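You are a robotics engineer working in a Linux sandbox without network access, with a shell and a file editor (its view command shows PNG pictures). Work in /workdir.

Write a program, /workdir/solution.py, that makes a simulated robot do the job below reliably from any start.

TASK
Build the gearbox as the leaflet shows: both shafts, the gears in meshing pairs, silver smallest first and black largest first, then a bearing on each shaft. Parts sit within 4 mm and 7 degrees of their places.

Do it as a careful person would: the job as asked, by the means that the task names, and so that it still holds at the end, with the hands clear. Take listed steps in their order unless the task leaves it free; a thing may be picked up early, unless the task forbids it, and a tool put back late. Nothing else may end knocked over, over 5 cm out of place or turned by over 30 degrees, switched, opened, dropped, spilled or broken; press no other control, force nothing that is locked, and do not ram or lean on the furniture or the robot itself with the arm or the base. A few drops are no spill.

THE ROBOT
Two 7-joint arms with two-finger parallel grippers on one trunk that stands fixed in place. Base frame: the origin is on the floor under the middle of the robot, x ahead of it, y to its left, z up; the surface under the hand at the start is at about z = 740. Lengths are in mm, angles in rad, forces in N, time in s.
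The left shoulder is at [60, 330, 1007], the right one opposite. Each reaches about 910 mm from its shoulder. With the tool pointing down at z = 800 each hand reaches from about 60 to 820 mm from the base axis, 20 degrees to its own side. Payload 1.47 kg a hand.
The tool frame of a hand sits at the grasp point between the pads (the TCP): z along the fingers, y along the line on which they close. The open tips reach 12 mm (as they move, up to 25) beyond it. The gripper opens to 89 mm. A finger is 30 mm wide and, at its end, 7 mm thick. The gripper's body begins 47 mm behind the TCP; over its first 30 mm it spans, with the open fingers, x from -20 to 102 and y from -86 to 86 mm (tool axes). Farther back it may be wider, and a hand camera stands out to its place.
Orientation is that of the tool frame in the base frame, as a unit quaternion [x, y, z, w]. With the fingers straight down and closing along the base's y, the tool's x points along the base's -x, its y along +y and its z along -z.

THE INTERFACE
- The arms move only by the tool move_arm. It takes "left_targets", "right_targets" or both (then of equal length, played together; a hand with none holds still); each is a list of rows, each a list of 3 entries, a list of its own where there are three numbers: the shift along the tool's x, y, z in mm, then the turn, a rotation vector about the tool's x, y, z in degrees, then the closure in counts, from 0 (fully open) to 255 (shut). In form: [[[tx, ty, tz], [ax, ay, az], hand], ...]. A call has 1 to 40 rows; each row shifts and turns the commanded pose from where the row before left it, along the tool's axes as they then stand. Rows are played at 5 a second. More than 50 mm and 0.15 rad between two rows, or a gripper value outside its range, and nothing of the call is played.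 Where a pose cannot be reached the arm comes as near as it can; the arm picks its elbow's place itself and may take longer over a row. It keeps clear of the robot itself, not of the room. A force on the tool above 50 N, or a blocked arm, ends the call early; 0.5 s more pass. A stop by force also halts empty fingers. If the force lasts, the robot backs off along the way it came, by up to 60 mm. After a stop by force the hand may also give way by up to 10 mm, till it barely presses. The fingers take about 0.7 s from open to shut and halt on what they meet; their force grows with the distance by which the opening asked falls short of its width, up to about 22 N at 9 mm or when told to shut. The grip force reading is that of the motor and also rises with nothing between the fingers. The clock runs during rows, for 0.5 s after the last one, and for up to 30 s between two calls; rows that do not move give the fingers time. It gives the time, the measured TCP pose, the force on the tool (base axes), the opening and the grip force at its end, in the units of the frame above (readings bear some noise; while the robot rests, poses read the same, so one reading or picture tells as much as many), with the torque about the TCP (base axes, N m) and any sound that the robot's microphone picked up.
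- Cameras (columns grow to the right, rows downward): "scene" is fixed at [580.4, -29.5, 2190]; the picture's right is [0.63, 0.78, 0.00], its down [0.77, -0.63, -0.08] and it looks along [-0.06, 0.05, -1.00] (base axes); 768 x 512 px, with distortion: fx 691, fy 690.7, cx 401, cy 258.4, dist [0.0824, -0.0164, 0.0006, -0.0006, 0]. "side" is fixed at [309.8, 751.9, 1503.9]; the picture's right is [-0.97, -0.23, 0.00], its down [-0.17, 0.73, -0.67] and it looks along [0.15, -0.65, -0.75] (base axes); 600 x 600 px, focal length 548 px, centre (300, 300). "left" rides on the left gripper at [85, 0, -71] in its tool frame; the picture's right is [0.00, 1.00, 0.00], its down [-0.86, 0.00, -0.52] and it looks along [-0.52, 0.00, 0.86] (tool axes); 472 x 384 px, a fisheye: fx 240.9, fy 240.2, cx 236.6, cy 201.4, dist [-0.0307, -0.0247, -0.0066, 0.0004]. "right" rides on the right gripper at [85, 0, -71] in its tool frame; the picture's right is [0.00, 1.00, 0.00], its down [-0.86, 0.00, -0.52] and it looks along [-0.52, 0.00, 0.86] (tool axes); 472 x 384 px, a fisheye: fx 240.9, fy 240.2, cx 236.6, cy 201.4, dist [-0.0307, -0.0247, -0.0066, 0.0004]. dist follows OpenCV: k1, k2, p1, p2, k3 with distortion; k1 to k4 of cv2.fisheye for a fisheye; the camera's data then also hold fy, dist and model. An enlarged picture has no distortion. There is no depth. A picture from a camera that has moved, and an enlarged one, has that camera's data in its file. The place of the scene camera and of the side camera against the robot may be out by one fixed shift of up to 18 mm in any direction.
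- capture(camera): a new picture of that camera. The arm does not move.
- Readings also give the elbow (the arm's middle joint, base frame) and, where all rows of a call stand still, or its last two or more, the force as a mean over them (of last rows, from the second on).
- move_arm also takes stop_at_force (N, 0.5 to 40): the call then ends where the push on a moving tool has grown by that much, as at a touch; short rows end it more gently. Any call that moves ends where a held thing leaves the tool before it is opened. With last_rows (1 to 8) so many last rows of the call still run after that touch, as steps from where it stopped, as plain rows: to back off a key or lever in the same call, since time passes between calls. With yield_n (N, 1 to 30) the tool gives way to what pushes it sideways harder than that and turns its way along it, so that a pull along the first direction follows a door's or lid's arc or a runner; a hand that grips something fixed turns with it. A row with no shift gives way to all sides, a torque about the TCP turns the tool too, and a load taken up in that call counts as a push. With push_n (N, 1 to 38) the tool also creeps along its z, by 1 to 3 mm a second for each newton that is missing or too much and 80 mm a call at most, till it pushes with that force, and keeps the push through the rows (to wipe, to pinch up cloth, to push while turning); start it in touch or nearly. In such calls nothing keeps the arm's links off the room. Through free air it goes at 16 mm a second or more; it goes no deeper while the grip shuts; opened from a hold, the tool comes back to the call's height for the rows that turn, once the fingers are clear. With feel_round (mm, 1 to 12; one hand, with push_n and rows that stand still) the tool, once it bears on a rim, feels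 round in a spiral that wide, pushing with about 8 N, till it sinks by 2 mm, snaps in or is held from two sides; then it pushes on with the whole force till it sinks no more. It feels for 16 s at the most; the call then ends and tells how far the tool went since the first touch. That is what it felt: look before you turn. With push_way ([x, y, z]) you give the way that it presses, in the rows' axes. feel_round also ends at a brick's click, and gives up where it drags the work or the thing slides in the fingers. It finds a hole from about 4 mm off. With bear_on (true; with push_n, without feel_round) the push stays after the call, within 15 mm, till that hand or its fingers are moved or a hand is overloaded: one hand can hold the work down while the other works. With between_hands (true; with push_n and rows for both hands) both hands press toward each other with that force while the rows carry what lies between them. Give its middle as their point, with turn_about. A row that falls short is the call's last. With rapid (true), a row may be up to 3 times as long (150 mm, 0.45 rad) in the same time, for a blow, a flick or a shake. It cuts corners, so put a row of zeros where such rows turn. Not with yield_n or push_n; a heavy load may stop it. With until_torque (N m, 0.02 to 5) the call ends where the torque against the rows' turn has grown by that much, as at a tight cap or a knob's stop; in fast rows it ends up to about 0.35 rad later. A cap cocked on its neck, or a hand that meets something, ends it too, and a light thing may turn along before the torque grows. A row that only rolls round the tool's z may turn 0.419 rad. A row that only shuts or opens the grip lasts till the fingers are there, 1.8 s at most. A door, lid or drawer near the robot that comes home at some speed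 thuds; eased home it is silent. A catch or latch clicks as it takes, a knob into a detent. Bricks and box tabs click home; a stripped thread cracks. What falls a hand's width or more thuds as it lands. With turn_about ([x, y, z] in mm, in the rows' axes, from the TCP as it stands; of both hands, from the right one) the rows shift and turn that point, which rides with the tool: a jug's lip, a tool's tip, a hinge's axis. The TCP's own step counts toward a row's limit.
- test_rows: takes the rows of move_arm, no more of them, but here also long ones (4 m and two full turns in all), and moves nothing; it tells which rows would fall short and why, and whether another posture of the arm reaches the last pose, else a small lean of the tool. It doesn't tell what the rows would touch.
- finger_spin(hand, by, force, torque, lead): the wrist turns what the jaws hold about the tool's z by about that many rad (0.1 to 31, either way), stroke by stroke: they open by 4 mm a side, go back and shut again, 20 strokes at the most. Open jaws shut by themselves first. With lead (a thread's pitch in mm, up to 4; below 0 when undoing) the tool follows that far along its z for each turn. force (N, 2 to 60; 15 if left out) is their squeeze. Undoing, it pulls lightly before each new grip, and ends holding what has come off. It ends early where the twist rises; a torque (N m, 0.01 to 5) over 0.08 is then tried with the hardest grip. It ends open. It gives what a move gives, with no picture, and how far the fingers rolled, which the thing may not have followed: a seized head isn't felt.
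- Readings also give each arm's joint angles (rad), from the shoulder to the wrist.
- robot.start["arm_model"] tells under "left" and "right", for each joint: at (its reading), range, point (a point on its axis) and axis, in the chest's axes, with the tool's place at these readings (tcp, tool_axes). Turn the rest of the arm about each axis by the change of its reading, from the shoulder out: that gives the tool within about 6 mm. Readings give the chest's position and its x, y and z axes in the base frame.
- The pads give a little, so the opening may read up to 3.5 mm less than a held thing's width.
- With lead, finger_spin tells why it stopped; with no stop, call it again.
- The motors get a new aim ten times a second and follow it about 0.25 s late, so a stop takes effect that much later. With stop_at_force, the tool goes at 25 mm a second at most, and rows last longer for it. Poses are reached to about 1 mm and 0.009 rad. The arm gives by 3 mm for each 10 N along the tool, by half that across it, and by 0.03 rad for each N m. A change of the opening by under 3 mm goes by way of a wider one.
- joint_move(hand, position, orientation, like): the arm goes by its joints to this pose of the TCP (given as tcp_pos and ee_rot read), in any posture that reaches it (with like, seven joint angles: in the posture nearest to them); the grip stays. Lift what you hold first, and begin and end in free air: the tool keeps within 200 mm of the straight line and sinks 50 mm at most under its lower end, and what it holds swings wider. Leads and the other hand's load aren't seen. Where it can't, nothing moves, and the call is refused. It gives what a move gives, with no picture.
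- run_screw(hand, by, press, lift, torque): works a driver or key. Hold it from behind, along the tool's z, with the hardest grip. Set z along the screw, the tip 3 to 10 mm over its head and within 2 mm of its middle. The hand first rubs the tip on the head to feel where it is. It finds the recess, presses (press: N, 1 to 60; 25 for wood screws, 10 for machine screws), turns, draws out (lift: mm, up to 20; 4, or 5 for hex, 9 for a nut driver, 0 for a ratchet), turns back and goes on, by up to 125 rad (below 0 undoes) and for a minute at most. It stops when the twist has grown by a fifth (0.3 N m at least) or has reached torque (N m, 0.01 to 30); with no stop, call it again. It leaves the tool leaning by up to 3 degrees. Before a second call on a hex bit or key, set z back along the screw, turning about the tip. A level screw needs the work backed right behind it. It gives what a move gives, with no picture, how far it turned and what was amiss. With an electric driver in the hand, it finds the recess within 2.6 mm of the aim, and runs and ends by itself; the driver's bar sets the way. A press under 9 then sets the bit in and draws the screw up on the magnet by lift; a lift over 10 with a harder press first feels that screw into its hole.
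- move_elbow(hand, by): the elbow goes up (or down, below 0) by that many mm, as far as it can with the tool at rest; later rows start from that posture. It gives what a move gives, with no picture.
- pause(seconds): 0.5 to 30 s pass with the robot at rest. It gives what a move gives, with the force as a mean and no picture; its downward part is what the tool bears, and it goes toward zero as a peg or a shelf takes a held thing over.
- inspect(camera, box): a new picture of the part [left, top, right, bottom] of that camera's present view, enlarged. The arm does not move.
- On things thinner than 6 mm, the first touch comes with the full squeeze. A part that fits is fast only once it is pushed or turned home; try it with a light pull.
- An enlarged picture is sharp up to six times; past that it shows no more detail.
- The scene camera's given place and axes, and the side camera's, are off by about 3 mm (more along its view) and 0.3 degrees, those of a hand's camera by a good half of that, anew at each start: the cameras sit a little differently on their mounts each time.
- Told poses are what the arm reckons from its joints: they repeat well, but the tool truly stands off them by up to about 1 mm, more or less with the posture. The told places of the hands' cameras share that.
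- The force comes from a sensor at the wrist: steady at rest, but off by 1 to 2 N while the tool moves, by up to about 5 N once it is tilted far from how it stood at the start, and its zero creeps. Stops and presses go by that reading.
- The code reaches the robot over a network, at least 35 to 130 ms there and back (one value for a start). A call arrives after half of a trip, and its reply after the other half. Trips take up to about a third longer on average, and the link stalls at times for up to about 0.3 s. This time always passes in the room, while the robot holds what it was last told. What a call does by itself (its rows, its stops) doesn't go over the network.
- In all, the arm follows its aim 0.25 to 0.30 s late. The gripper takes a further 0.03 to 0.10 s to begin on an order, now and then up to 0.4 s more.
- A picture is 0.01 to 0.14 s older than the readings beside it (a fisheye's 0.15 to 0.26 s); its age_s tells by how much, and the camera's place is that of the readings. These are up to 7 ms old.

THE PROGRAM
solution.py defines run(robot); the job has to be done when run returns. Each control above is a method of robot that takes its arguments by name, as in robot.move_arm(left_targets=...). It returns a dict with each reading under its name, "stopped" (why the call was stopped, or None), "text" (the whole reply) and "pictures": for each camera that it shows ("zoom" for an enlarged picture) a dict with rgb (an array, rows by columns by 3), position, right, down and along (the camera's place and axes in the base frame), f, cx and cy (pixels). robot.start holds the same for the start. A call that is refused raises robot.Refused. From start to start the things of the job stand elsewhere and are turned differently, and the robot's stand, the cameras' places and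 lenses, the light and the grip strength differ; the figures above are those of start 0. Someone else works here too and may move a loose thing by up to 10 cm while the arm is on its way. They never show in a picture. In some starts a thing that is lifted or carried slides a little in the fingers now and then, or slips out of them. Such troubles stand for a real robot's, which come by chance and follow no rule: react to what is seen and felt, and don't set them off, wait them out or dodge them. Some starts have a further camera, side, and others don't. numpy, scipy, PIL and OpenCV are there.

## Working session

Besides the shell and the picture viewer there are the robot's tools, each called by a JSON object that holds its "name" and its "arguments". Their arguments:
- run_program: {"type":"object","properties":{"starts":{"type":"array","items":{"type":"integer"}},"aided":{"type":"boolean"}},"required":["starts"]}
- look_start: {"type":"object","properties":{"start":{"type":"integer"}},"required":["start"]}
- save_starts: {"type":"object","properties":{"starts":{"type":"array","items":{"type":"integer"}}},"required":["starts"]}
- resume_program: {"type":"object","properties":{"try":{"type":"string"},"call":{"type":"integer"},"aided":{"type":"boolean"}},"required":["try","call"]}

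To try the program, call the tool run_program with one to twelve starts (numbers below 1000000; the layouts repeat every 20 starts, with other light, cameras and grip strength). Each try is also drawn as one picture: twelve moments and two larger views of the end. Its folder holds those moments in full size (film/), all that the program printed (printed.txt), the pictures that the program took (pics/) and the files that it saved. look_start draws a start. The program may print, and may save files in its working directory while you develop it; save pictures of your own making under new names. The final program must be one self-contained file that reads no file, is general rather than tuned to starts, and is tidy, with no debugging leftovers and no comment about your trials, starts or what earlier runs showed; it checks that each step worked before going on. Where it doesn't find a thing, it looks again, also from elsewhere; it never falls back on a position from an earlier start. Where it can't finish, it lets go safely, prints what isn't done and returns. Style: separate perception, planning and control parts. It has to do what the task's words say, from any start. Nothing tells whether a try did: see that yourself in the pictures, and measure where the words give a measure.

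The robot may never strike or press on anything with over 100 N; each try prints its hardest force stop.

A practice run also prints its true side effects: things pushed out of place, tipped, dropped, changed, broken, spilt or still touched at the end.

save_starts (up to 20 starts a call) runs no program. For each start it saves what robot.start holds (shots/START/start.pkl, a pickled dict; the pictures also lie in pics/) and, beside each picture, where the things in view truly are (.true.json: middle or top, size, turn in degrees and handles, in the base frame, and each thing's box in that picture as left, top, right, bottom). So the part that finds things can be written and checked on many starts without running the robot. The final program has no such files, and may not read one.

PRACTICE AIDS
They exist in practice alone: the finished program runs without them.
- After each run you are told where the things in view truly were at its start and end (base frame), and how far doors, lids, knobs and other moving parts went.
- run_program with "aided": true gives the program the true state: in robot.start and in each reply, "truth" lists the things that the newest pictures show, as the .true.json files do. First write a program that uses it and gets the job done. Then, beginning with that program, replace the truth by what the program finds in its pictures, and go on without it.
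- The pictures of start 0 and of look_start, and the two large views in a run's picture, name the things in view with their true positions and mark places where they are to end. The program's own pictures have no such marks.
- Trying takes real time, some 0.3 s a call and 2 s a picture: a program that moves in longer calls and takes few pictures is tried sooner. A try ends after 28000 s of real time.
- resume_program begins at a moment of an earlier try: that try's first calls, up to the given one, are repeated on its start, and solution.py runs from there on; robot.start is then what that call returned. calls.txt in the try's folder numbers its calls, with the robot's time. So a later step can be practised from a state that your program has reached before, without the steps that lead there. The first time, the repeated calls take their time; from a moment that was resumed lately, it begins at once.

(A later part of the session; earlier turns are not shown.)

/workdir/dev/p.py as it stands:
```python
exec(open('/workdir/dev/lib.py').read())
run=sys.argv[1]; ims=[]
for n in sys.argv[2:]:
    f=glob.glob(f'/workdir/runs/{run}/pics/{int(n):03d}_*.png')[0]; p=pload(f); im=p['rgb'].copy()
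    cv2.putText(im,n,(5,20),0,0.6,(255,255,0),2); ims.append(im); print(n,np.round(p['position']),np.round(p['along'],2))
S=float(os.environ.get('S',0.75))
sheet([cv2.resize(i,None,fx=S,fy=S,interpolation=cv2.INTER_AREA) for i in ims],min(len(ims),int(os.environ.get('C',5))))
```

```bash
cd /workdir && cat src/e_plan.py
```

```text
# =============================================================================
# Planning
# =============================================================================

DOWN = np.diag([-1.0, 1.0, -1.0])
PALM = 47.0
FULL_OPENING = 89.0
TIP_GAP = 2.0
GRASP_ROOM = 16.0
TIGHT_ROOM = 8.0
LEANS = (0.0, 0.1, 0.2, 0.3, 0.42, 0.58, 0.8)
MOST_LEAN = 1.1
SET_DOWN_COST = 45.0
MAKESHIFT_COST = 70.0
APPROACH = 65.0
SHAFT_GRIP_DEPTH = 32.0
CARRY_Z = STACK_TOP + 16.0
LITTER_Z = 772.0
SKIM_CLIMB = 30.0
SHOVE = 32.0


def tip_reach(opening):
    """How far the finger tips reach beyond the TCP; they move on arcs."""
    return np.sqrt(55.0 ** 2 - (opening / 2 - 8.94) ** 2) - 29.64


def hand_points(width, room):
    """Points on the fingers, the palm, the camera and the wrist, with the fingers that much wider than a part."""
    inner, outer, tip = width / 2, (width + room) / 2, tip_reach(width)
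    return np.vstack([grid((-15, 15), (inner, outer + 7.5), tip, 6.0),
                      *(grid((-15, 15), (inner, outer + 7.5 + 0.15 * back), tip - back, 15.0)
                        for back in (6.0, 12.0, 18.0, 25.0, 32.0)),
                      grid((-20, 20), (inner + 8.0, outer + 28.0), tip - 38.0, 10.0),
                      grid((-20, 20), (inner + 8.0, outer + 42.0), tip - 50.0, 12.0),
                      grid((-20, 20), (0, 86), -PALM, 10.0),
                      grid((26, 102), (0, 45), -PALM, 11.0),
                      grid((-38, 102), (0, 50), -PALM - 35.0, 25.0),
                      *(circle(48.0, z, spacing=25.0)[:, :3] for z in (-120.0, -170.0, -220.0, -270.0))])


def post(place, radius, top):
    return wall(place, place, radius, top)


def wall(start, end, radius, top):
    """An obstacle: all that lies below top and within radius of a level line."""
    return [start[0], start[1], end[0], end[1], radius, top]


def gaps(points, obstacles):
    """For each point and obstacle, the level distance between them and the point's height above it."""
    obstacles = np.asarray(obstacles, float)
    along, offsets = obstacles[:, 2:4] - obstacles[:, :2], points[:, None, :2] - obstacles[:, :2]
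    share = np.clip((offsets * along).sum(-1) / ((along ** 2).sum(-1) + 1e-9), 0.0, 1.0)
    level = np.linalg.norm(offsets - share[..., None] * along, axis=-1) - obstacles[:, 4]
    return level, points[:, 2:] - obstacles[:, 5]


def room_around(points, obstacles):
    return float(np.maximum(*gaps(points, obstacles)).min())


class Relief:
    """The obstacles about a place as maps of their height, widened by ever larger margins."""
    MARGINS = np.array([0.5, 1.2, 2.0, 3.0, 4.5, 7.0, 12.0, 25.0])
    CELL, CELLS = 0.7, 640

    def __init__(self, place, obstacles, floor=TABLE_Z):
        self.corner = place[:2] - self.CELL * self.CELLS / 2
        layers = [np.full((self.CELLS, self.CELLS), floor - 0.5, np.float32) for _ in self.MARGINS]
        for *ends, radius, top in sorted(obstacles, key=lambda obstacle: obstacle[5]):
            start, end = np.rint((np.reshape(ends, (2, 2)) - self.corner) / self.CELL).astype(int).tolist()
            for layer, margin in zip(layers, self.MARGINS) if top > floor else ():
                cv2.line(layer, start, end, float(top), round(2 * (radius + margin) / self.CELL))
        self.heights, self.highest = np.stack(layers, -1), layers[-1].max()

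    def shortfalls(self, points):
        """For sets of points, how much too low they are for each margin."""
        cells = np.clip(np.rint((points[..., :2] - self.corner) / self.CELL).astype(int), 0, self.CELLS - 1)
        return (self.heights[cells[..., 1], cells[..., 0]] + TIP_GAP - points[..., 2:]).max(-2, initial=0.0)

    def room(self, points):
        """The widest margin that sets of points keep, or 0."""
        return ((self.shortfalls(points) < 0.1) * self.MARGINS).max(-1)

    def clear(self, tool, points):
        """How far a tool with these points must be lifted to keep the usual margin, and its room then."""
        lift = float(self.shortfalls(tool.apply(points))[2])
        return lift, float(self.room(tool.apply(points) + lift * UP))


def case_obstacles(case):
    corners = zip(((42, 14), (-2, 14), (-2, -14), (42, -14)), np.pi / 2 * np.arange(4))
    pocket = [[x, y, 0.0] + 38.0 * heading(start + step) for (x, y), start in corners
              for step in np.linspace(0.0, np.pi / 2, 7)]
    chamber = [*CRANK_CENTRE, 0.0] + 49.0 * heading(np.linspace(0.0, 2 * np.pi, 20, endpoint=False))
    plate = [(-147.0, -67.0, 0.0), (103.0, -67.0, 0.0), (103.0, 67.0, 0.0), (-147.0, 67.0, 0.0)]
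    obstacles = [post(case.apply([x, y, 0.0]), 7.0, RIM_Z) for x, y in BOLT_HOLES]
    for outline, top in ((pocket, RIM_Z), (chamber, RIM_Z), (plate, BOARD_Z)):
        outline = case.apply(outline)
        obstacles += [wall(start, end, 3.0, top) for start, end in zip(outline, np.roll(outline, 1, axis=0))]
    spine = case.apply([(*CRANK_CENTRE, 0.0), (36.0, 0.0, 0.0)])
    return obstacles + [wall(*spine, 47.0, SEAT_Z - 0.5), wall(*spine, 62.0, BOARD_Z)]


def leaflet_obstacles(leaflet):
    depth, height = LEAFLET_TOP
    return [wall(*leaflet.apply([(x, side * LEAFLET_HALF_WIDTH, 0.0) for side in (-1, 1)]), 0.1 * x + 4.0,
                 TABLE_Z + height * min(1.0, (1.1 * x + 7.0) / depth) + 2.0)
            for x in np.geomspace(40.0, 220.0, 14) - 40.0]


def part_obstacles(kind, pose):
    if isinstance(kind, Shaft):
        spine = np.linspace(*pose.apply(kind.ends[::-1]), 1 + int(10.0 * np.sin(pose.tilt)))
        radius = float(kind.radius_at(kind.middle[2]))
        return [post(point, radius, point[2] + COLLAR_RADIUS * np.sin(pose.tilt)) for point in spine]
    return [post(pose.place, kind.radius, pose.place[2] + kind.radius * np.sin(pose.tilt) + 5.0)]


@dataclass
class Bench:
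    """What is known about the things on the bench."""
    case: Pose = None
    leaflet: Pose = None
    holders: list = field(default_factory=list)
    loose: list = field(default_factory=list)
    built: dict = field(default_factory=dict)

    def obstacles(self, but=None):
        """All that is in the way, but for the part that is to be gripped."""
        obstacles = case_obstacles(self.case) if self.case else [post([0.0, 0.0], 0.0, TABLE_Z)]
        obstacles += leaflet_obstacles(self.leaflet) if self.leaflet else []
        obstacles += [post(holder, 24.0, HOLDER_Z) for holder in self.holders]
        parts = [(part.kind, part.pose) for part in self.loose if part.kind and not (but and part.coincides(but))]
        parts += [(step.kind, Pose(step.place_in(self.case))) for step in self.built]
        return obstacles + [obstacle for part in parts for obstacle in part_obstacles(*part)]

    def bare_seats(self):
        return [step.seat for step in STEPS[:2] if step not in self.built]

    def wanted(self):
        return list(dict.fromkeys(step.kind for step in STEPS if step not in self.built))

    def in_case(self, point, margin=0.0):
        x, y, _ = self.case.local(point)
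        return -140.0 - margin < x < 83.0 + margin and abs(y) < 55.0 + margin

    def hollows(self):
        """The middles of the case's gear pocket and of its crank chamber."""
        return self.case.apply([(x, 0.0, 15.0) for x in (SEAT_SPACING / 2, CRANK_CENTRE[0])])

    def floors(self, point):
        """The heights at which something may rest at this place, the lowest first."""
        if not self.in_case(point):
            return [TABLE_Z, BOARD_Z]
        faces = {step.z + rise for step in self.built if isinstance(step.kind, Wheel) for rise in (5.0, 7.0)}
        return [SEAT_Z, RIM_Z] + sorted(faces)

    def is_fitted(self, part):
        return any(np.linalg.norm(step.place_in(self.case) - part.pose.place) < 8.0
                   for step in self.built if type(step.kind) is type(part.kind))

    def could_lie(self, part):
        """Whether a loose part can be there: not under a floor, not in the air, and not where another part is."""
        kind, pose = part.kind, part.pose
        foot, lowest = min(pose.apply(kind.ends), key=lambda end: end[2]), kind.lowest_z(pose)
        socket = min(SHAFT_FOOT, 1.2 / (pose.tilt + 0.01)) if isinstance(kind, Shaft) else 1.0
        on_holder = any(flat_distance(foot, holder) < 12.0 for holder in self.holders)
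        floor = SEAT_Z - socket if self.in_case(foot, -15.0) else HOLDER_Z - socket if on_holder else TABLE_Z
        rings = [circle(kind.radius, z, spacing=4.0)[:, :3] for z in np.linspace(*kind.ends[:, 2], 16)]
        skin = pose.apply(np.vstack(rings))
        borne = lowest < HOLDER_Z + 3.0 or room_around(skin, self.obstacles(but=part)) < 6.0
        pierced = any(room_around(skin, part_obstacles(step.kind, Pose(step.place_in(self.case)))) < -3.0
                      for step in STEPS[:2] if step in self.built)
        taken = any(part.coincides(other) for other in self.loose if other.kind not in (None, kind))
        return lowest > floor - 3.0 and borne and not (pierced or taken or self.is_fitted(part))

    def on_leaflet(self, view, point):
        if self.leaflet is None:
            return False
        x, y, _ = self.leaflet.local(view.slide(point, TABLE_Z))
        return x > 0.0 and abs(y) < LEAFLET_HALF_WIDTH

    def belongs_to_fixtures(self, view, point):
        """Whether what is seen at this point is the leaflet, a bearing of the case or a fitted part."""
        centres = [self.case.apply([x, 0.0, 0.0]) for x in (CRANK_CENTRE[0], 0.0, SEAT_SPACING)]
        centres += [self.case.apply([x, y, RIM_Z - SEAT_Z]) for x, y in BOLT_HOLES]
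        centres += [step.place_in(self.case) + step.kind.top * UP for step in self.built]
        return self.on_leaflet(view, point) or any(flat_distance(view.slide(point, at[2]), at) < 10.0 for at in centres)

    def note(self, parts, centre, radius):
        """Takes what was just seen about a place instead of what was thought to be there."""
        self.loose = parts + [old for old in self.loose
                              if flat_distance(old.middle, centre) > radius and not any(map(old.coincides, parts))]

    def leads(self, kind):
        """The sightings that may be the part: its own, then those that no other missing part accounts for."""
        def promise(part):
            missing = sum(step.kind is part.kind for step in STEPS if step not in self.built)
            better = sum(other.kind is part.kind and other.score > part.score for other in self.loose)
            return 3.0 + part.score if part.kind is kind else -part.score if better < missing else part.score

        candidates = [part for part in self.loose if part.kind is kind or not part.close_up]
        return sorted(candidates, key=promise, reverse=True)


def shunning(options, tried, weight):
    """Poses with costs, made dearer where they resemble poses that have been tried."""
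    return [(cost + weight * sum(np.exp(-(mismatch(pose, old) / 60.0) ** 2) for old in tried), pose)
            for cost, pose in options]


def floor_under(part, floors):
    return max([floor for floor in floors if floor < part.kind.lowest_z(part.pose) + 3.0], default=TABLE_Z)


def ledge_under(part, floor):
    """The edge on which a leaning wheel rests, a little lower than it is: the fingers may come down to it."""
    uphill = -unit(part.pose.axis * [1.0, 1.0, 0.0])
    underside = part.pose.apply(part.kind.ends[0])
    top = floor + BOARD_Z - TABLE_Z
    run = np.clip((top - underside[2]) / np.tan(part.pose.tilt), -part.kind.radius, part.kind.radius)
    middle, across = underside + (run + 42.0) * uphill, 60.0 * np.cross(UP, uphill)
    return wall(middle - across, middle + across, 40.0, top - 1.0)


@dataclass
class Grasp(Pose):
    """A pose of the tool, the width of what it grips there, and by how much more the fingers open first."""
    width: float = 0.0
    room: float = 0.0


def grips_across(kind, pose, makeshift=False):
    """Ways to close the fingers across a part's axis, a gear with a pad on two teeth.

    Each gives the tool's axes, a point, the most and the least that the tips may pass it, and a cost.
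    A makeshift grip takes a shaft by its very top, and a wheel by no more than its upper edge.
    """
    teeth = getattr(kind, "teeth", 0)
    if teeth and not makeshift:
        angles = np.pi / 2 + np.pi / teeth * np.arange(1, 2 * teeth + 1, 1 if teeth % 2 else 2)
    else:
        angles = np.radians(np.arange(0, 360, 10)) + (bearing_of(UP @ pose.axes) if pose.tilt > 0.05 else 0.0)
    for angle in angles:
        square = pose.axes @ yawed(angle) @ DOWN
        upright = np.arctan2(-square[2, 0], -square[2, 2])
        for pitch in {0.0, *(round(upright + lean, 2) for lean in np.outer(LEANS, [-1.0, 1.0]).ravel())}:
            axes, slant = square @ turn([0.0, pitch, 0.0]), abs(np.sin(pitch))
            cost = 15.0 * abs(axes[2, 1]) + 25.0 * min(abs(pitch), kind.most_pitch) + MAKESHIFT_COST * makeshift
            least = kind.top - 6.5 + 3.0 * slant
            if isinstance(kind, Shaft):
                depth = 16.0 if makeshift else SHAFT_GRIP_DEPTH + 12.0 * slant
                yield axes, pose.apply((kind.top - depth) * UP), (24.0, 2.5), cost
            elif makeshift:
                point = pose.place - 7.0 * np.sin(2 * pitch) * axes[:, 0]
                yield axes, point, (least, -1.5 - 0.45 * kind.radius * slant), cost
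            else:
                yield axes, pose.place, (kind.top - TIP_GAP + 5.0 * slant, least), cost


def grips_by_faces(kind, pose):
    """Ways to pinch the upper edge of a leaning wheel by its two faces, given as grips_across does."""
    level = unit(np.cross(UP, pose.axis))
    for side in (-1.0, 1.0):
        square = np.column_stack([side * level, side * pose.axis, np.cross(level, pose.axis)])
        for roll in (0.0, -0.2, 0.2, -0.4, 0.4):
            for pitch in (0.0, -0.3, 0.3, -0.6, 0.6):
                axes = square @ turn([0.0, pitch, 0.0])
                point = pose.place - (kind.radius - 5.0) * axes[:, 2]
                yield turn(roll * level) @ axes, point, (13.0, 2.5), 15.0 + 30.0 * abs(roll)


def plan_grasps(part, floor, obstacles, roughness):
    """Grasps for a part, each with a cost."""
    kind, pose = part.kind, part.pose
    wheel, leaning = isinstance(kind, Wheel), pose.tilt > 0.05
    relief = Relief(pose.place, obstacles + ([ledge_under(part, floor)] if leaning and wheel else []), floor)
    grips = [(2 * kind.radius, grips_across(kind, pose))]
    grips += [(2 * kind.radius - 3.0 * wheel, grips_across(kind, pose, makeshift=True))] * leaning
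    grips += [(FACE_WIDTH, grips_by_faces(kind, pose))] * (wheel and leaning)
    doubt = 0.0 if roughness is None else 10.0 if wheel and leaning else 60.0 if wheel or leaning else 0.0
    most_shift = 12 if wheel else 8 if leaning else 0
    shifts = np.arange(-most_shift, most_shift + 1, 2.0)[:, None]
    lacks, grasps = np.linspace(0.0, 1.0, 8), []
    for width, ways in grips:
        tip, hands = tip_reach(width), [(room, hand_points(width, room)) for room in (GRASP_ROOM, TIGHT_ROOM)]
        pads = grid((-17, 17), (width / 2 - 4.0, (width + GRASP_ROOM) / 2 + 10.0), tip, 3.0)
        for axes, point, (most, least), cost in ways:
            if -axes[2, 2] < np.cos(MOST_LEAN):
                continue
            places = point + shifts[..., None] * axes[:, 0] + np.outer(most + lacks * (least - most) - tip, axes[:, 2])
            costs = cost - 8.0 * axes[2, 2] + 8.0 + 13.0 * lacks + 0.05 * shifts ** 2 + 0.2 * abs(shifts)
            for room, hand in hands:
                hand = hand @ axes.T
                low = hand[:, 2] + places[..., 2].min() < relief.highest + TIP_GAP
                free = relief.room(places[:, :, None] + hand[low])
                totals = costs + 0.8 * (GRASP_ROOM - room) + 20.0 / (free + 1e-9)
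                options = [(total.min(), place[total.argmin()])
                           for total, place in zip(totals, places) if total.min() < 1e3]
                if options:
                    if doubt:
                        options = [(total + doubt * roughness(place + pads @ axes.T), place)
                                   for total, place in options]
                    total, place = min(options, key=lambda option: option[0])
                    if relief.room(hand[::3] + place - APPROACH * axes[:, 2]) > 4.0:
                        grasps.append((total, Grasp(place, axes, width, room)))
                if free.max(1).min() > 4.0:
                    break
    return grasps


def way_out(part, bench):
    """The direction in which to lift a part: a wheel that leans away from the gears may reach under them."""
    uphill, outward = -part.pose.axis * [1.0, 1.0, 0.0], part.middle - bench.hollows()[0]
    if isinstance(part.kind, Shaft) or not bench.in_case(part.middle) or part.pose.tilt < 0.3 or uphill @ outward < 0.0:
        return UP
    slope = min(part.pose.tilt + 0.26, np.pi / 2)
    return np.cos(slope) * unit(uphill) + np.sin(slope) * UP


def askew(kind, pose):
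    """By what angle a part is off from lying flat."""
    return np.pi / 2 - pose.tilt if isinstance(kind, Shaft) else pose.tilt


def plan_shove(part, floor, obstacles, roughness):
    """The level shift that brings a lying part onto the freest ground; a shaft rolls only across its axis."""
    kind, pose = part.kind, part.pose
    if isinstance(kind, Shaft):
        across = unit(np.cross(UP, pose.axis))
        shifts, body = np.outer([SHOVE, -SHOVE], across), np.linspace(*pose.apply(kind.ends), 12)
        surroundings = np.vstack([body + out * across for out in np.arange(-24.0, 24.1, 4.0)])
    else:
        ways = heading(np.radians(np.arange(0, 360, 15)))
        shifts = np.vstack([length * ways for length in np.arange(SHOVE, 3.0, -4.0)])
        body, *rings = (part.middle + circle(kind.radius + out, 0.0, spacing=4.0)[:, :3] for out in (-1, 4, 9, 14, 19))
        surroundings = np.vstack(rings)
    obstacles = [obstacle for obstacle in obstacles if obstacle[5] > floor + 1.0]

    def gap(points):
        return gaps(points, obstacles)[0].min()

    def cost(shift):
        path = np.vstack([body + share * shift for share in np.linspace(0.125, 1.0, 8)])
        blocked = gap(path) < min(gap(body), 0.0) - 1.0
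        rough = roughness(surroundings + shift) + 3.0 * roughness(path) if roughness else 0.0
        return 10.0 * blocked + 4.0 / (4.0 + np.clip(gap(body + shift), 0.0, 25.0)) + rough

    return min(shifts, key=cost)


def plan_presses(part, shift, obstacles):
    """Poses, each with a cost, in which the shut fingers' tips bear on a lying part that is to be shifted."""
    kind, points, presses = part.kind, hand_points(0.0, 0.0), []
    if isinstance(kind, Shaft):
        crest = part.middle + kind.radius_at(kind.middle[2]) * UP + 6.0 * unit(shift)
        holds = [(along, yaw) for along in (-10.0, 0.0, 10.0) for yaw in (0.0, np.pi)]
    else:
        crest, holds = part.middle + kind.top * UP, [(0.0, yaw) for yaw in np.radians(np.arange(0, 360, 15))]
    for along, yaw in holds:
        tool = Pose(crest + along * part.pose.axis + tip_reach(0.0) * UP, yawed(bearing_of(shift) + yaw) @ DOWN)
        room = min(room_around(tool.apply(points) + share * shift, obstacles) for share in (0.0, 0.6, 1.2))
        if room > -3.0:
            presses.append((20.0 / (room + 4.0) + 0.3 * abs(along), tool))
    return presses


def is_pinched(held):
    return abs(held.axis[1]) > 0.7


def between_pads(held):
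    """A part's pose in the tool once the pads have drawn it midway between them and square to them."""
    axis = held.axis * ([0.0, 1.0, 0.0] if is_pinched(held) else [1.0, 0.0, 1.0])
    return Pose(held.place * [1.0, 0.0, 1.0], turn(rotation_between(held.axis, unit(axis))) @ held.axes)


def meshing_turns(step, bench):
    """The turns about its axis that a part may have in its place."""
    if step.kind not in BLACK_GEARS:
        return bench.case.yaw + np.radians(np.arange(0, 360, 10))
    mate = STEPS[STEPS.index(step) - 1]
    teeth, between = step.kind.teeth, bench.case.yaw
    first = between + np.pi + (np.pi - mate.kind.teeth * (bench.built[mate].yaw - between)) / teeth
    return first + 2 * np.pi / teeth * np.arange(teeth)


def plan_fits(step, held, bench, relief):
    """Tool poses at which to let go of a part held at this pose in the tool, each with a cost.

    Where the palm would meet a shaft's top, the part is let go higher up and slides the rest of the way.
    """
    if -held.axis[2] < np.cos(step.kind.most_pitch):
        return []
    place, points = step.place_in(bench.case), hand_points(2 * step.kind.radius, TIGHT_ROOM)
    outward = bench.case.axes[:, 0] * (2 * step.seat - 1)
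    most_lift, fits = 7.0 if isinstance(step.kind, Shaft) else min(32.0, STACK_TOP - 18.0 - step.z), []
    for angle in meshing_turns(step, bench):
        tool = Pose(place + 0.3 * UP, yawed(angle)) * held.inverse()
        lift, room = relief.clear(tool, points)
        if room and lift < most_lift:
            fits.append((0.7 * lift + 20.0 / room - 3.0 * tool.axes[:, 0] @ outward, tool.moved(lift * UP)))
    return fits


def with_fitting(grasps, part, step, bench, strain):
    """The grasps, made dearer by the strain of fitting the part from them, or by having to lay it down first."""
    relief, extras = Relief(bench.case.place, bench.obstacles(but=part)), {}
    for cost, grasp in grasps:
        held = between_pads(grasp.inverse() * part.pose)
        hold = tuple(np.rint([*(held.place / 5.0), *(held.axis * 12.0)]))
        if hold not in extras:
            extras[hold] = min([SET_DOWN_COST] + [strain(pose) for _, pose in plan_fits(step, held, bench, relief)])
        yield cost + extras[hold], grasp


def entry_depth(step, part_pose):
    """How far a part at this pose has gone onto its shaft or into its seat."""
    return SEAT_Z + (SHAFTS[step.seat].top if isinstance(step.kind, Wheel) else 0.0) - step.kind.lowest_z(part_pose)


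def plan_set_downs(kind, held, spot, obstacles):
    """Tool poses, each with a cost, that lay a held part on the table at a free spot, as flat as may be."""
    width, hinge = (FACE_WIDTH, np.eye(3)[0]) if is_pinched(held) else (2 * kind.radius, np.eye(3)[1])
    points, relief, downs = hand_points(width, GRASP_ROOM), Relief(spot, obstacles), []
    for yaw in np.radians(np.arange(0, 360, 20)):
        for lean in np.linspace(-0.8, 0.8, 9):
            tool = Pose(np.zeros(3), yawed(yaw) @ DOWN @ turn(lean * hinge))
            part = tool * held
            tool = tool.moved(at_height(spot - part.apply(kind.middle), TABLE_Z - kind.lowest_z(part)))
            lift, room = relief.clear(tool, points)
            cost = 20.0 / (room + 0.1) + lift + 20.0 * askew(kind, part) + 5.0 * abs(lean)
            downs.append((cost, tool.moved(lift * UP)))
    return downs


def plan_hovers(place, obstacles, aside, shoulder):
    """Poses, each with a cost, from which the hand's camera looks down at what lies under place.

    aside: how much farther out the camera is to stand, for a more slanting view. Leaning the wrist
    toward the shoulder or away from it lets the arm look at far and near places.
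    """
    points, hovers = hand_points(FULL_OPENING, 0.0)[::2], []
    hinge = unit(np.cross(place - shoulder, UP))
    for back, lean in ((0.0, 0.0), (50.0, 0.0), (0.0, 0.2), (0.0, 0.4), (0.0, -0.2)):
        for yaw in np.radians(np.arange(0, 360, 15)):
            upright = Pose(place - [back, 0.0, 0.0] - aside * heading(yaw), yawed(yaw) @ DOWN)
            tool = upright.swung(place - 100.0 * UP, lean * hinge)
            room = room_around(tool.apply(points), obstacles)
            if room > 10.0:
                cost = 20.0 / room + back * (0.1 + (0.1 + 0.2 * np.cos(yaw)) ** 2) + 30.0 * abs(lean)
                hovers.append((cost, tool))
    return hovers


def lean_and_yaw(tool):
    lean = rotation_between(UP, -tool.axis)
    return lean, bearing_of((turn(-lean) @ tool.axes @ DOWN)[:, 0])


def sweep(start, end, roll=None, stride=45.0):
    """Poses at even steps along the straight way, the hand turning about the vertical by roll."""
    (lean, yaw), (end_lean, end_yaw) = lean_and_yaw(start), lean_and_yaw(end)
    roll = wrap(end_yaw - yaw) if roll is None else roll
    swing = abs(roll) + np.linalg.norm(end_lean - lean)
    count = int(np.ceil(max(np.linalg.norm(end.place - start.place) / stride, swing / 0.14) - 1e-6))
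    return [Pose(start.place + share * (end.place - start.place),
                 turn(lean + share * (end_lean - lean)) @ yawed(yaw + share * roll) @ DOWN)
            for share in np.arange(1, count + 1) / max(count, 1)]


def skim(poses, points_at, obstacles, ends):
    """A level way lowered to just over what lies under it, though not under the heights of its two ends."""
    spare = []
    for pose in poses:
        points = points_at(pose)
        level, above = gaps(points, obstacles)
        spare.append(above[level < 25.0].min(initial=points[:, 2].min() - LITTER_Z) - 10.0)
    rows = np.arange(len(poses))
    sinks = (spare + SKIM_CLIMB * np.maximum(abs(rows[:, None] - rows) - 1, 0)).min(1)
    for row, end in zip((0, rows[-1]), ends):
        sinks = np.minimum(sinks, poses[row].place[2] - end.place[2] + SKIM_CLIMB * abs(rows - row))
    return [pose.moved(-max(sink, 0.0) * UP) for pose, sink in zip(poses, sinks)]


def plan_route(start, end, roll, obstacles, load=None, held=None):
    """Up, across and down; higher, or by way of a line nearer to the robot, if something is in the way.

    A load is carried low, so that it has not far to fall.
    """
    if mismatch(Pose(at_height(start.place, end.place[2]), start.axes), end) < 12.0:
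        return sweep(start, end)
    hand, height, routes = hand_points(FULL_OPENING, 0.0)[::4], CARRY_Z + 25.0, []
    if load:
        rims = held.apply(np.vstack([circle(radius, z, spacing=10.0)[:, :3] for radius, z in load.outline]))
        height = max(height, *(CARRY_Z - (held.apply(load.ends) @ pose.axes[2]).min() for pose in (start, end)))

    def points_at(pose):
        points = pose.apply(hand)
        return np.vstack([points, pose.apply(rims) - (load.most_slide - 6.0) * UP]) if load else points

    for back, higher in ((0.0, 0.0), (0.0, 40.0), (60.0, 0.0), (60.0, 40.0), (120.0, 40.0), (200.0, 40.0)):
        rise, fall = (pose.moved(max(height + higher - pose.place[2], 0.0) * UP) for pose in (start, end))
        first, last = rise.moved([-back, 0.0, 0.0]), fall.moved([-back, 0.0, 0.0])
        across = sweep(rise, first) + sweep(first, last, roll) + sweep(last, fall)
        room = min((room_around(points_at(pose), obstacles) for pose in across[:-1]), default=np.inf)
        routes.append((min(room, 12.0) - 0.01 * (back + higher), [rise] + across))
        if room > 12.0:
            break
    across = best_of(routes)[1]
    corners = [start, *(skim(across, points_at, obstacles, (start, end)) if load else across), end]
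    return [pose for leg in zip(corners, corners[1:]) for pose in sweep(*leg, stride=48.0)]
```

```bash
cd /workdir && ls runs/034_start112/pics | grep png | awk -F_ '$1>=160 && $1<=215' | tr '\n' ' '; C=4 S=0.65 python3 dev/p.py 034_start112 163 166 169 177 180 188 191 192 198 202 203 209; cat runs/034_start112/printed.txt
```

```text
163_right.png 164_zoom.png 167_zoom.png 171_zoom.png 179_right.png 180_zoom.png 189_right.png 190_zoom.png 194_zoom.png 197_zoom.png 205_right.png 206_zoom.png 209_zoom.png 163 [ 488. -204.  977.] [ 0.13  0.5  -0.86]
large black gear on the lay seat: the large black gear has to be laid down and gripped anew
large black gear on the lay seat: the fingers have no room at the large black gear
large black gear on the lay seat: no fitting pose is in the right arm's reach
large black gear on the lay seat: the fingers have no room at the large black gear
large black gear on the lay seat: no fitting pose is in the right arm's reach
large black gear on the lay seat: the fingers have no room at the large black gear
Stopped: the large black gear is nowhere to be found where the fingers can take it
Not done: large black gear on the lay seat, large silver gear on the main seat, small black gear on the lay seat, largest silver gear on the main seat, smallest black gear on the lay seat, ball bearing on the main seat, ball bearing on the lay seatTraceback (most recent call last):
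  File "/workdir/dev/p.py", line 4, in <module>
    f=glob.glob(f'/workdir/runs/{run}/pics/{int(n):03d}_*.png')[0]; p=pload(f); im=p['rgb'].copy()
      ~~~~~~~~~~~~~~~~~~~~~~~~~~~~~~~~~~~~~~~~~~~~~~~~~~~~~~~~~^^^
IndexError: list index out of range
```

```bash
cd /workdir && cat src/f_arm.py
```

```text
# =============================================================================
# Control
# =============================================================================

class Setback(Exception):
    """A move did not go as planned; the step can be tried again."""


class OutOfReach(Setback):
    """The arm cannot take a pose; the other arm perhaps can."""


class Cramped(Setback):
    """The fingers did not get round the part where it lies."""


class Lost(Setback):
    """The part left the hand, but is not known to be in its place."""


class Failure(Exception):
    """The job cannot go on."""


SHUT = 255
MOST_ROWS = 40
REST_ROWS = 3
WRIST_LIMIT = 2.88
WRIST_BEHIND_TCP = 247.0
WRIST_ASIDE = 76.0
ARM_LENGTH = 649.0
LOW_ELBOW = 1150.0
ROOMY = 280.0
PARKING = np.array([200.0, 630.0, 1030.0])
PARKED_JOINTS = [-1.1, -0.5, 0.0, 2.3, 0.0, 1.3]


class Arm:
    """One arm with its gripper and its camera."""

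    def __init__(self, robot, side):
        self.robot, self.side = robot, side
        self.sign = 1.0 if side == "left" else -1.0
        self.shoulder = np.array([60.0, 330.0 * self.sign, 1007.0])
        self.parking = PARKING * [1.0, self.sign, 1.0]
        self.reading, self.closure = robot.start, 0
        self.aim = self.pose
        self.mount = None
        self.load, self.held, self.load_width = None, None, 0.0
        self.lens = View(robot.start["pictures"][side])
        self.camera_in_tool = self.pose.inverse() * self.lens.camera

    @property
    def pose(self):
        axes = Rotation.from_quat(self.reading[f"{self.side}_ee_rot"]).as_matrix()
        return Pose(np.array(self.reading[f"{self.side}_tcp_pos"], float), axes)

    @property
    def opening(self):
        return self.reading[f"{self.side}_opening"]

    @property
    def parked(self):
        return flat_distance(self.aim.place, self.parking) < 20.0

    def rows_through(self, poses):
        steps = [before.inverse() * after for before, after in zip([self.aim] + poses, poses)]
        rows = [[step.place.tolist(), np.degrees(rotation_vector(step.axes)).tolist(), self.closure] for step in steps]
        return {f"{self.side}_targets": rows}

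    def anchor(self, point=(0.0, 0.0, 0.0)):
        """Reckons the next rows from where a point of the tool is measured to be, which makes up for the arm's play."""
        pose = self.pose
        askew = np.linalg.norm(rotation_vector(self.aim.axes.T @ pose.axes)) > 0.02
        axes = pose.axes if askew or "now the measured" in (self.reading.get("stopped") or "") else self.aim.axes
        self.aim = Pose(pose.apply(point) - axes @ point, axes)

    def play(self, poses, **options):
        """Moves through the poses. Returns False if the move was stopped on the way."""
        for first in range(0, len(poses), MOST_ROWS):
            part = poses[first:first + MOST_ROWS]
            self.reading = self.robot.move_arm(**self.rows_through(part), **options)
            self.aim = part[-1]
            if self.reading["stopped"]:
                self.anchor()
            if self.load and self.opening < self.load_width - 5.0:
                lost, self.load = self.load, None
                raise Lost(f"the {lost.name} slipped out of the fingers")
            if self.reading["stopped"]:
                return False
        return True

    def move(self, poses):
        """Moves through free air and comes to rest."""
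        target = poses[-1] if poses else self.aim
        for _ in range(2):
            if not self.play(poses + [target] * REST_ROWS):
                raise Setback(f"the {self.side} arm was stopped: {self.reading['stopped']}")
            self.anchor()
            if mismatch(self.aim, target) < 3.0:
                return
            poses = sweep(self.aim, target)
        raise OutOfReach(f"the {self.side} arm fell {mismatch(self.aim, target):.0f} mm short")

    def move_to(self, target):
        self.move(sweep(self.aim, target))

    def feel_to(self, *legs, force):
        """Moves till a touch, along legs given as a target and a stride. Returns the way that is left."""
        poses = []
        for target, stride in legs:
            poses += sweep(poses[-1] if poses else self.aim, target, stride=stride)
        self.play(poses or [self.aim], stop_at_force=force)
        return float(np.linalg.norm(self.aim.place - legs[-1][0].place))

    def wipe(self, shift, force):
        """Presses along the tool with this force, and keeps the push while it shifts."""
        end = self.aim.moved(shift)
        self.play([self.aim] * 6 + sweep(self.aim, end, stride=2.5) + [end] * REST_ROWS, push_n=force)
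        self.anchor()

    def raise_elbow(self):
        if self.reading[f"{self.side}_elbow"][2] < LOW_ELBOW:
            self.reading = self.robot.move_elbow(hand=self.side, by=300.0)
            self.anchor()

    def set_opening(self, opening):
        """The opening that the fingers take with the next move."""
        self.closure = int(np.clip((89.6 - opening) / 0.353, 0, SHUT))

    def grip(self, kind, width):
        self.closure = SHUT
        self.play([self.aim])
        if not -4.0 < self.opening - width < 4.5:
            raise Cramped(f"the fingers closed to {self.opening:.0f} mm, not on the {kind.name}")
        self.load, self.load_width = kind, width

    def release(self, room):
        self.load = None
        self.set_opening(self.opening + room)
        self.play([self.aim])

    def wrist_from_shoulder(self, pose):
        return pose.place - WRIST_BEHIND_TCP * pose.axis - self.shoulder

    def roll_to(self, target):
        """The turn about the vertical that takes the hand to a pose, and about the wrist joint's angle there."""
        shortest = wrap(lean_and_yaw(target)[1] - lean_and_yaw(self.aim)[1])
        swing = wrap(bearing_of(self.wrist_from_shoulder(target)) - bearing_of(self.wrist_from_shoulder(self.aim)))
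        angle = self.reading[f"{self.side}_joint angles"][6] + self.sign * (shortest - swing)
        return shortest + self.sign * (wrap(angle) - angle), wrap(angle)

    def strain(self, pose):
        """A cost for a pose that folds the arm tightly, crowds the other arm, or stretches the arm once raised."""
        folded = ROOMY - np.linalg.norm(self.wrist_from_shoulder(pose)[:2])
        crowded = 1.5 * (ROOMY - flat_distance(pose.place, self.shoulder * [1.0, -1.0, 1.0]))
        raised = Pose(at_height(pose.place, max(pose.place[2], CARRY_Z + 70.0)), pose.axes)
        x, y, z = self.wrist_from_shoulder(raised) @ pose.axes
        slack = ARM_LENGTH - np.hypot(np.hypot(x, y) - WRIST_ASIDE, z)
        return (max(folded, crowded, 75.0 - slack, 0.0) / 30.0) ** 2 + 30.0 * (slack < 5.0)

    def route_to(self, target, obstacles):
        return plan_route(self.aim, target, self.roll_to(target)[0], obstacles, self.load, self.held)

    def travel(self, target, obstacles):
        self.move(self.route_to(target, obstacles))

    def can_follow(self, poses):
        poses = poses[::-1][::len(poses) // MOST_ROWS + 1][::-1]
        return not poses or "every row is in reach" in self.robot.test_rows(**self.rows_through(poses))["text"]

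    def choose(self, options, obstacles, approach=0.0, wrist_limit=WRIST_LIMIT):
        """Of tool poses with costs, the cheapest that the arm can reach, going the last stretch along the tool."""
        ranked, refused = [], []
        for cost, pose in options:
            roll, angle = self.roll_to(pose)
            if abs(angle) < wrist_limit:
                ranked.append((cost + self.strain(pose) + 0.6 * abs(roll) + 6.0 * max(0.0, abs(angle) - 2.5), pose))
        for _, pose in sorted(ranked, key=lambda option: option[0]):
            if len(refused) < 12 and all(mismatch(pose, other) > 20.0 for other in refused):
                before = pose.moved(-approach * pose.axis)
                if self.can_follow(self.route_to(before, obstacles) + sweep(before, pose)):
                    return pose
                refused.append(pose)
        raise OutOfReach(f"no fitting pose is in the {self.side} arm's reach")

    def withdraw(self, z):
        """Draws the hand back along the tool and up to height z, then forward if it is close to the shoulders."""
        poses = [self.aim]
        if self.aim.place[2] < z - 5.0:
            poses += sweep(self.aim, self.aim.moved(-min(25.0, z - self.aim.place[2]) * self.aim.axis))
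            poses += sweep(poses[-1], Pose(at_height(poses[-1].place, z), self.aim.axes))
        cramped = self.shoulder[0] + ROOMY - poses[-1].place[0]
        if cramped > 0.0 and not self.parked:
            poses += sweep(poses[-1], poses[-1].moved([cramped, 0.0, 0.0]))
        if poses[1:]:
            self.move(poses[1:])

    def park(self, obstacles):
        """Takes the arm out to its side, where it hides nothing and leaves room for the other."""
        spots = [(0.0, Pose(self.parking, yawed(yaw) @ DOWN)) for yaw in np.radians(np.arange(0, 360, 15))]
        self.travel(self.choose(spots, obstacles, wrist_limit=2.5), obstacles)
        self.unwind()

    def unwind(self):
        """Puts the parked arm back into its roomiest posture, from which it strays with every move."""
        position, orientation = (list(self.reading[f"{self.side}_{name}"]) for name in ("tcp_pos", "ee_rot"))
        like = [*PARKED_JOINTS, self.reading[f"{self.side}_joint angles"][6]]
        with suppress(self.robot.Refused):
            self.reading = self.robot.joint_move(hand=self.side, position=position, orientation=orientation, like=like)
            self.anchor()

    def look_wide(self):
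        return View(self.robot.capture(camera=self.side)["pictures"][self.side], self.mount)

    def look_at(self, points, radius):
        """An enlarged picture of what lies within radius of some points."""
        points, camera = np.reshape(points, (-1, 3)), self.pose * self.camera_in_tool
        pixels = self.lens.project(points, camera)
        margins = radius * self.lens.focal[0] / np.linalg.norm(points - camera.place, axis=1, keepdims=True)
        low, high = (pixels - margins).min(0), (pixels + margins).max(0)
        half = min(max(high - low) / 2, self.lens.size[1] / 2 - 1)
        middle = np.clip((low + high) / 2, half, self.lens.size - half)
        box = [int(round(value)) for value in (*(middle - half), *(middle + half))]
        return View(self.robot.inspect(camera=self.side, box=box)["pictures"]["zoom"], self.mount)

    def look_at_part(self, kind, pose, slide=0.0):
        """An enlarged picture of a part, which may be that much lower."""
        ends = pose.apply(kind.ends)
        return self.look_at([*ends, *(ends - slide * UP)], kind.width / 2 + 8.0)
```

```bash
cd /workdir && ls runs/034_start112/pics | grep png | awk -F_ '$1>=100 && $1<=300' | tr '\n' ' '; sed -n 100,150p runs/034_start112/calls.txt | tr '\n' ';'
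```

```text
100_right.png 101_zoom.png 108_zoom.png 112_zoom.png 120_left.png 121_zoom.png 132_left.png 133_zoom.png 140_zoom.png 144_zoom.png 152_right.png 153_zoom.png 163_right.png 164_zoom.png 167_zoom.png 171_zoom.png 179_right.png 180_zoom.png 189_right.png 190_zoom.png 194_zoom.png 197_zoom.png 205_right.png 206_zoom.png 209_zoom.png 218_zoom.png 221_zoom.png 222_zoom.png 229_zoom.png 233_zoom.png 234_zoom.png 241_zoom.png 244_zoom.png 247_zoom.png 251_zoom.png 252_zoom.png 253_zoom.png 254_zoom.png 257_zoom.png 260_zoom.png 264_zoom.png 267_zoom.png 273_scene.png 274_zoom.png 275_zoom.png 276_zoom.png 277_zoom.png 278_zoom.png 279_zoom.png 280_zoom.png 281_zoom.png 282_zoom.png 286_zoom.png 289_zoom.png 293_zoom.png 296_zoom.png 300_zoom.png 100 163.1 s move_arm;101 163.2 s capture;102 163.2 s inspect;103 163.4 s test_rows;104 165.0 s move_arm;105 166.0 s move_arm;106 171.2 s move_arm;107 172.2 s move_arm;108 173.7 s move_arm;109 173.9 s test_rows;110 175.5 s move_arm;111 175.6 s capture;112 175.6 s inspect;113 175.8 s test_rows;114 180.8 s move_arm;115 182.1 s joint_move;116 182.4 s test_rows;117 185.6 s move_arm;118 185.6 s inspect;119 193.4 s test_rows;120 197.4 s move_arm;121 197.4 s inspect;122 204.9 s test_rows;123 209.1 s move_arm;124 210.8 s move_arm;125 212.2 s move_arm;126 212.3 s test_rows;127 215.9 s move_arm;128 215.9 s capture;129 216.0 s inspect;130 216.2 s test_rows;131 218.2 s move_arm;132 219.8 s move_arm;133 224.4 s move_arm;134 225.4 s move_arm;135 226.9 s move_arm;136 227.2 s test_rows;137 229.2 s move_arm;138 229.2 s capture;139 229.3 s inspect;140 229.6 s test_rows;141 231.6 s move_arm;142 231.6 s inspect;143 233.8 s test_rows;144 236.4 s move_arm;145 236.4 s inspect;146 238.6 s test_rows;147 242.7 s move_arm;148 243.7 s move_arm;149 245.1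 s move_arm;150 245.2 s test_rows;
```

```bash
cd /workdir && C=4 S=0.65 python3 dev/p.py 034_start112 167 171 179 180 189 190 194 197 205 206 209 218 221 222 229 233
```

```text
167 [ 355. -128.  976.] [ 0.    0.51 -0.86]
171 [ 369. -127.  903.] [-0.09  0.51 -0.86]
179 [528.   1. 976.] [-0.11 -0.51 -0.85]
180 [528.   1. 976.] [-0.11 -0.51 -0.85]
189 [533.  -0. 976.] [-0.13 -0.5  -0.85]
190 [532.  -0. 976.] [-0.13 -0.5  -0.85]
194 [402. -87. 976.] [-0.13 -0.5  -0.85]
197 [ 460. -144.  900.] [-0.49 -0.17 -0.85]
205 [ 509. -207.  975.] [ 0.01  0.52 -0.86]
206 [ 509. -207.  975.] [ 0.01  0.52 -0.86]
209 [ 690. -313. 1082.] [-0.    0.51 -0.86]
218 [ 678. -282.  959.] [ 0.53  0.38 -0.76]
221 [ 679. -281.  959.] [ 0.53  0.38 -0.76]
222 [ 679. -281.  959.] [ 0.53  0.38 -0.76]
229 [ 679. -281.  959.] [ 0.53  0.38 -0.76]
233 [ 680. -280.  961.] [ 0.53  0.38 -0.76]
```

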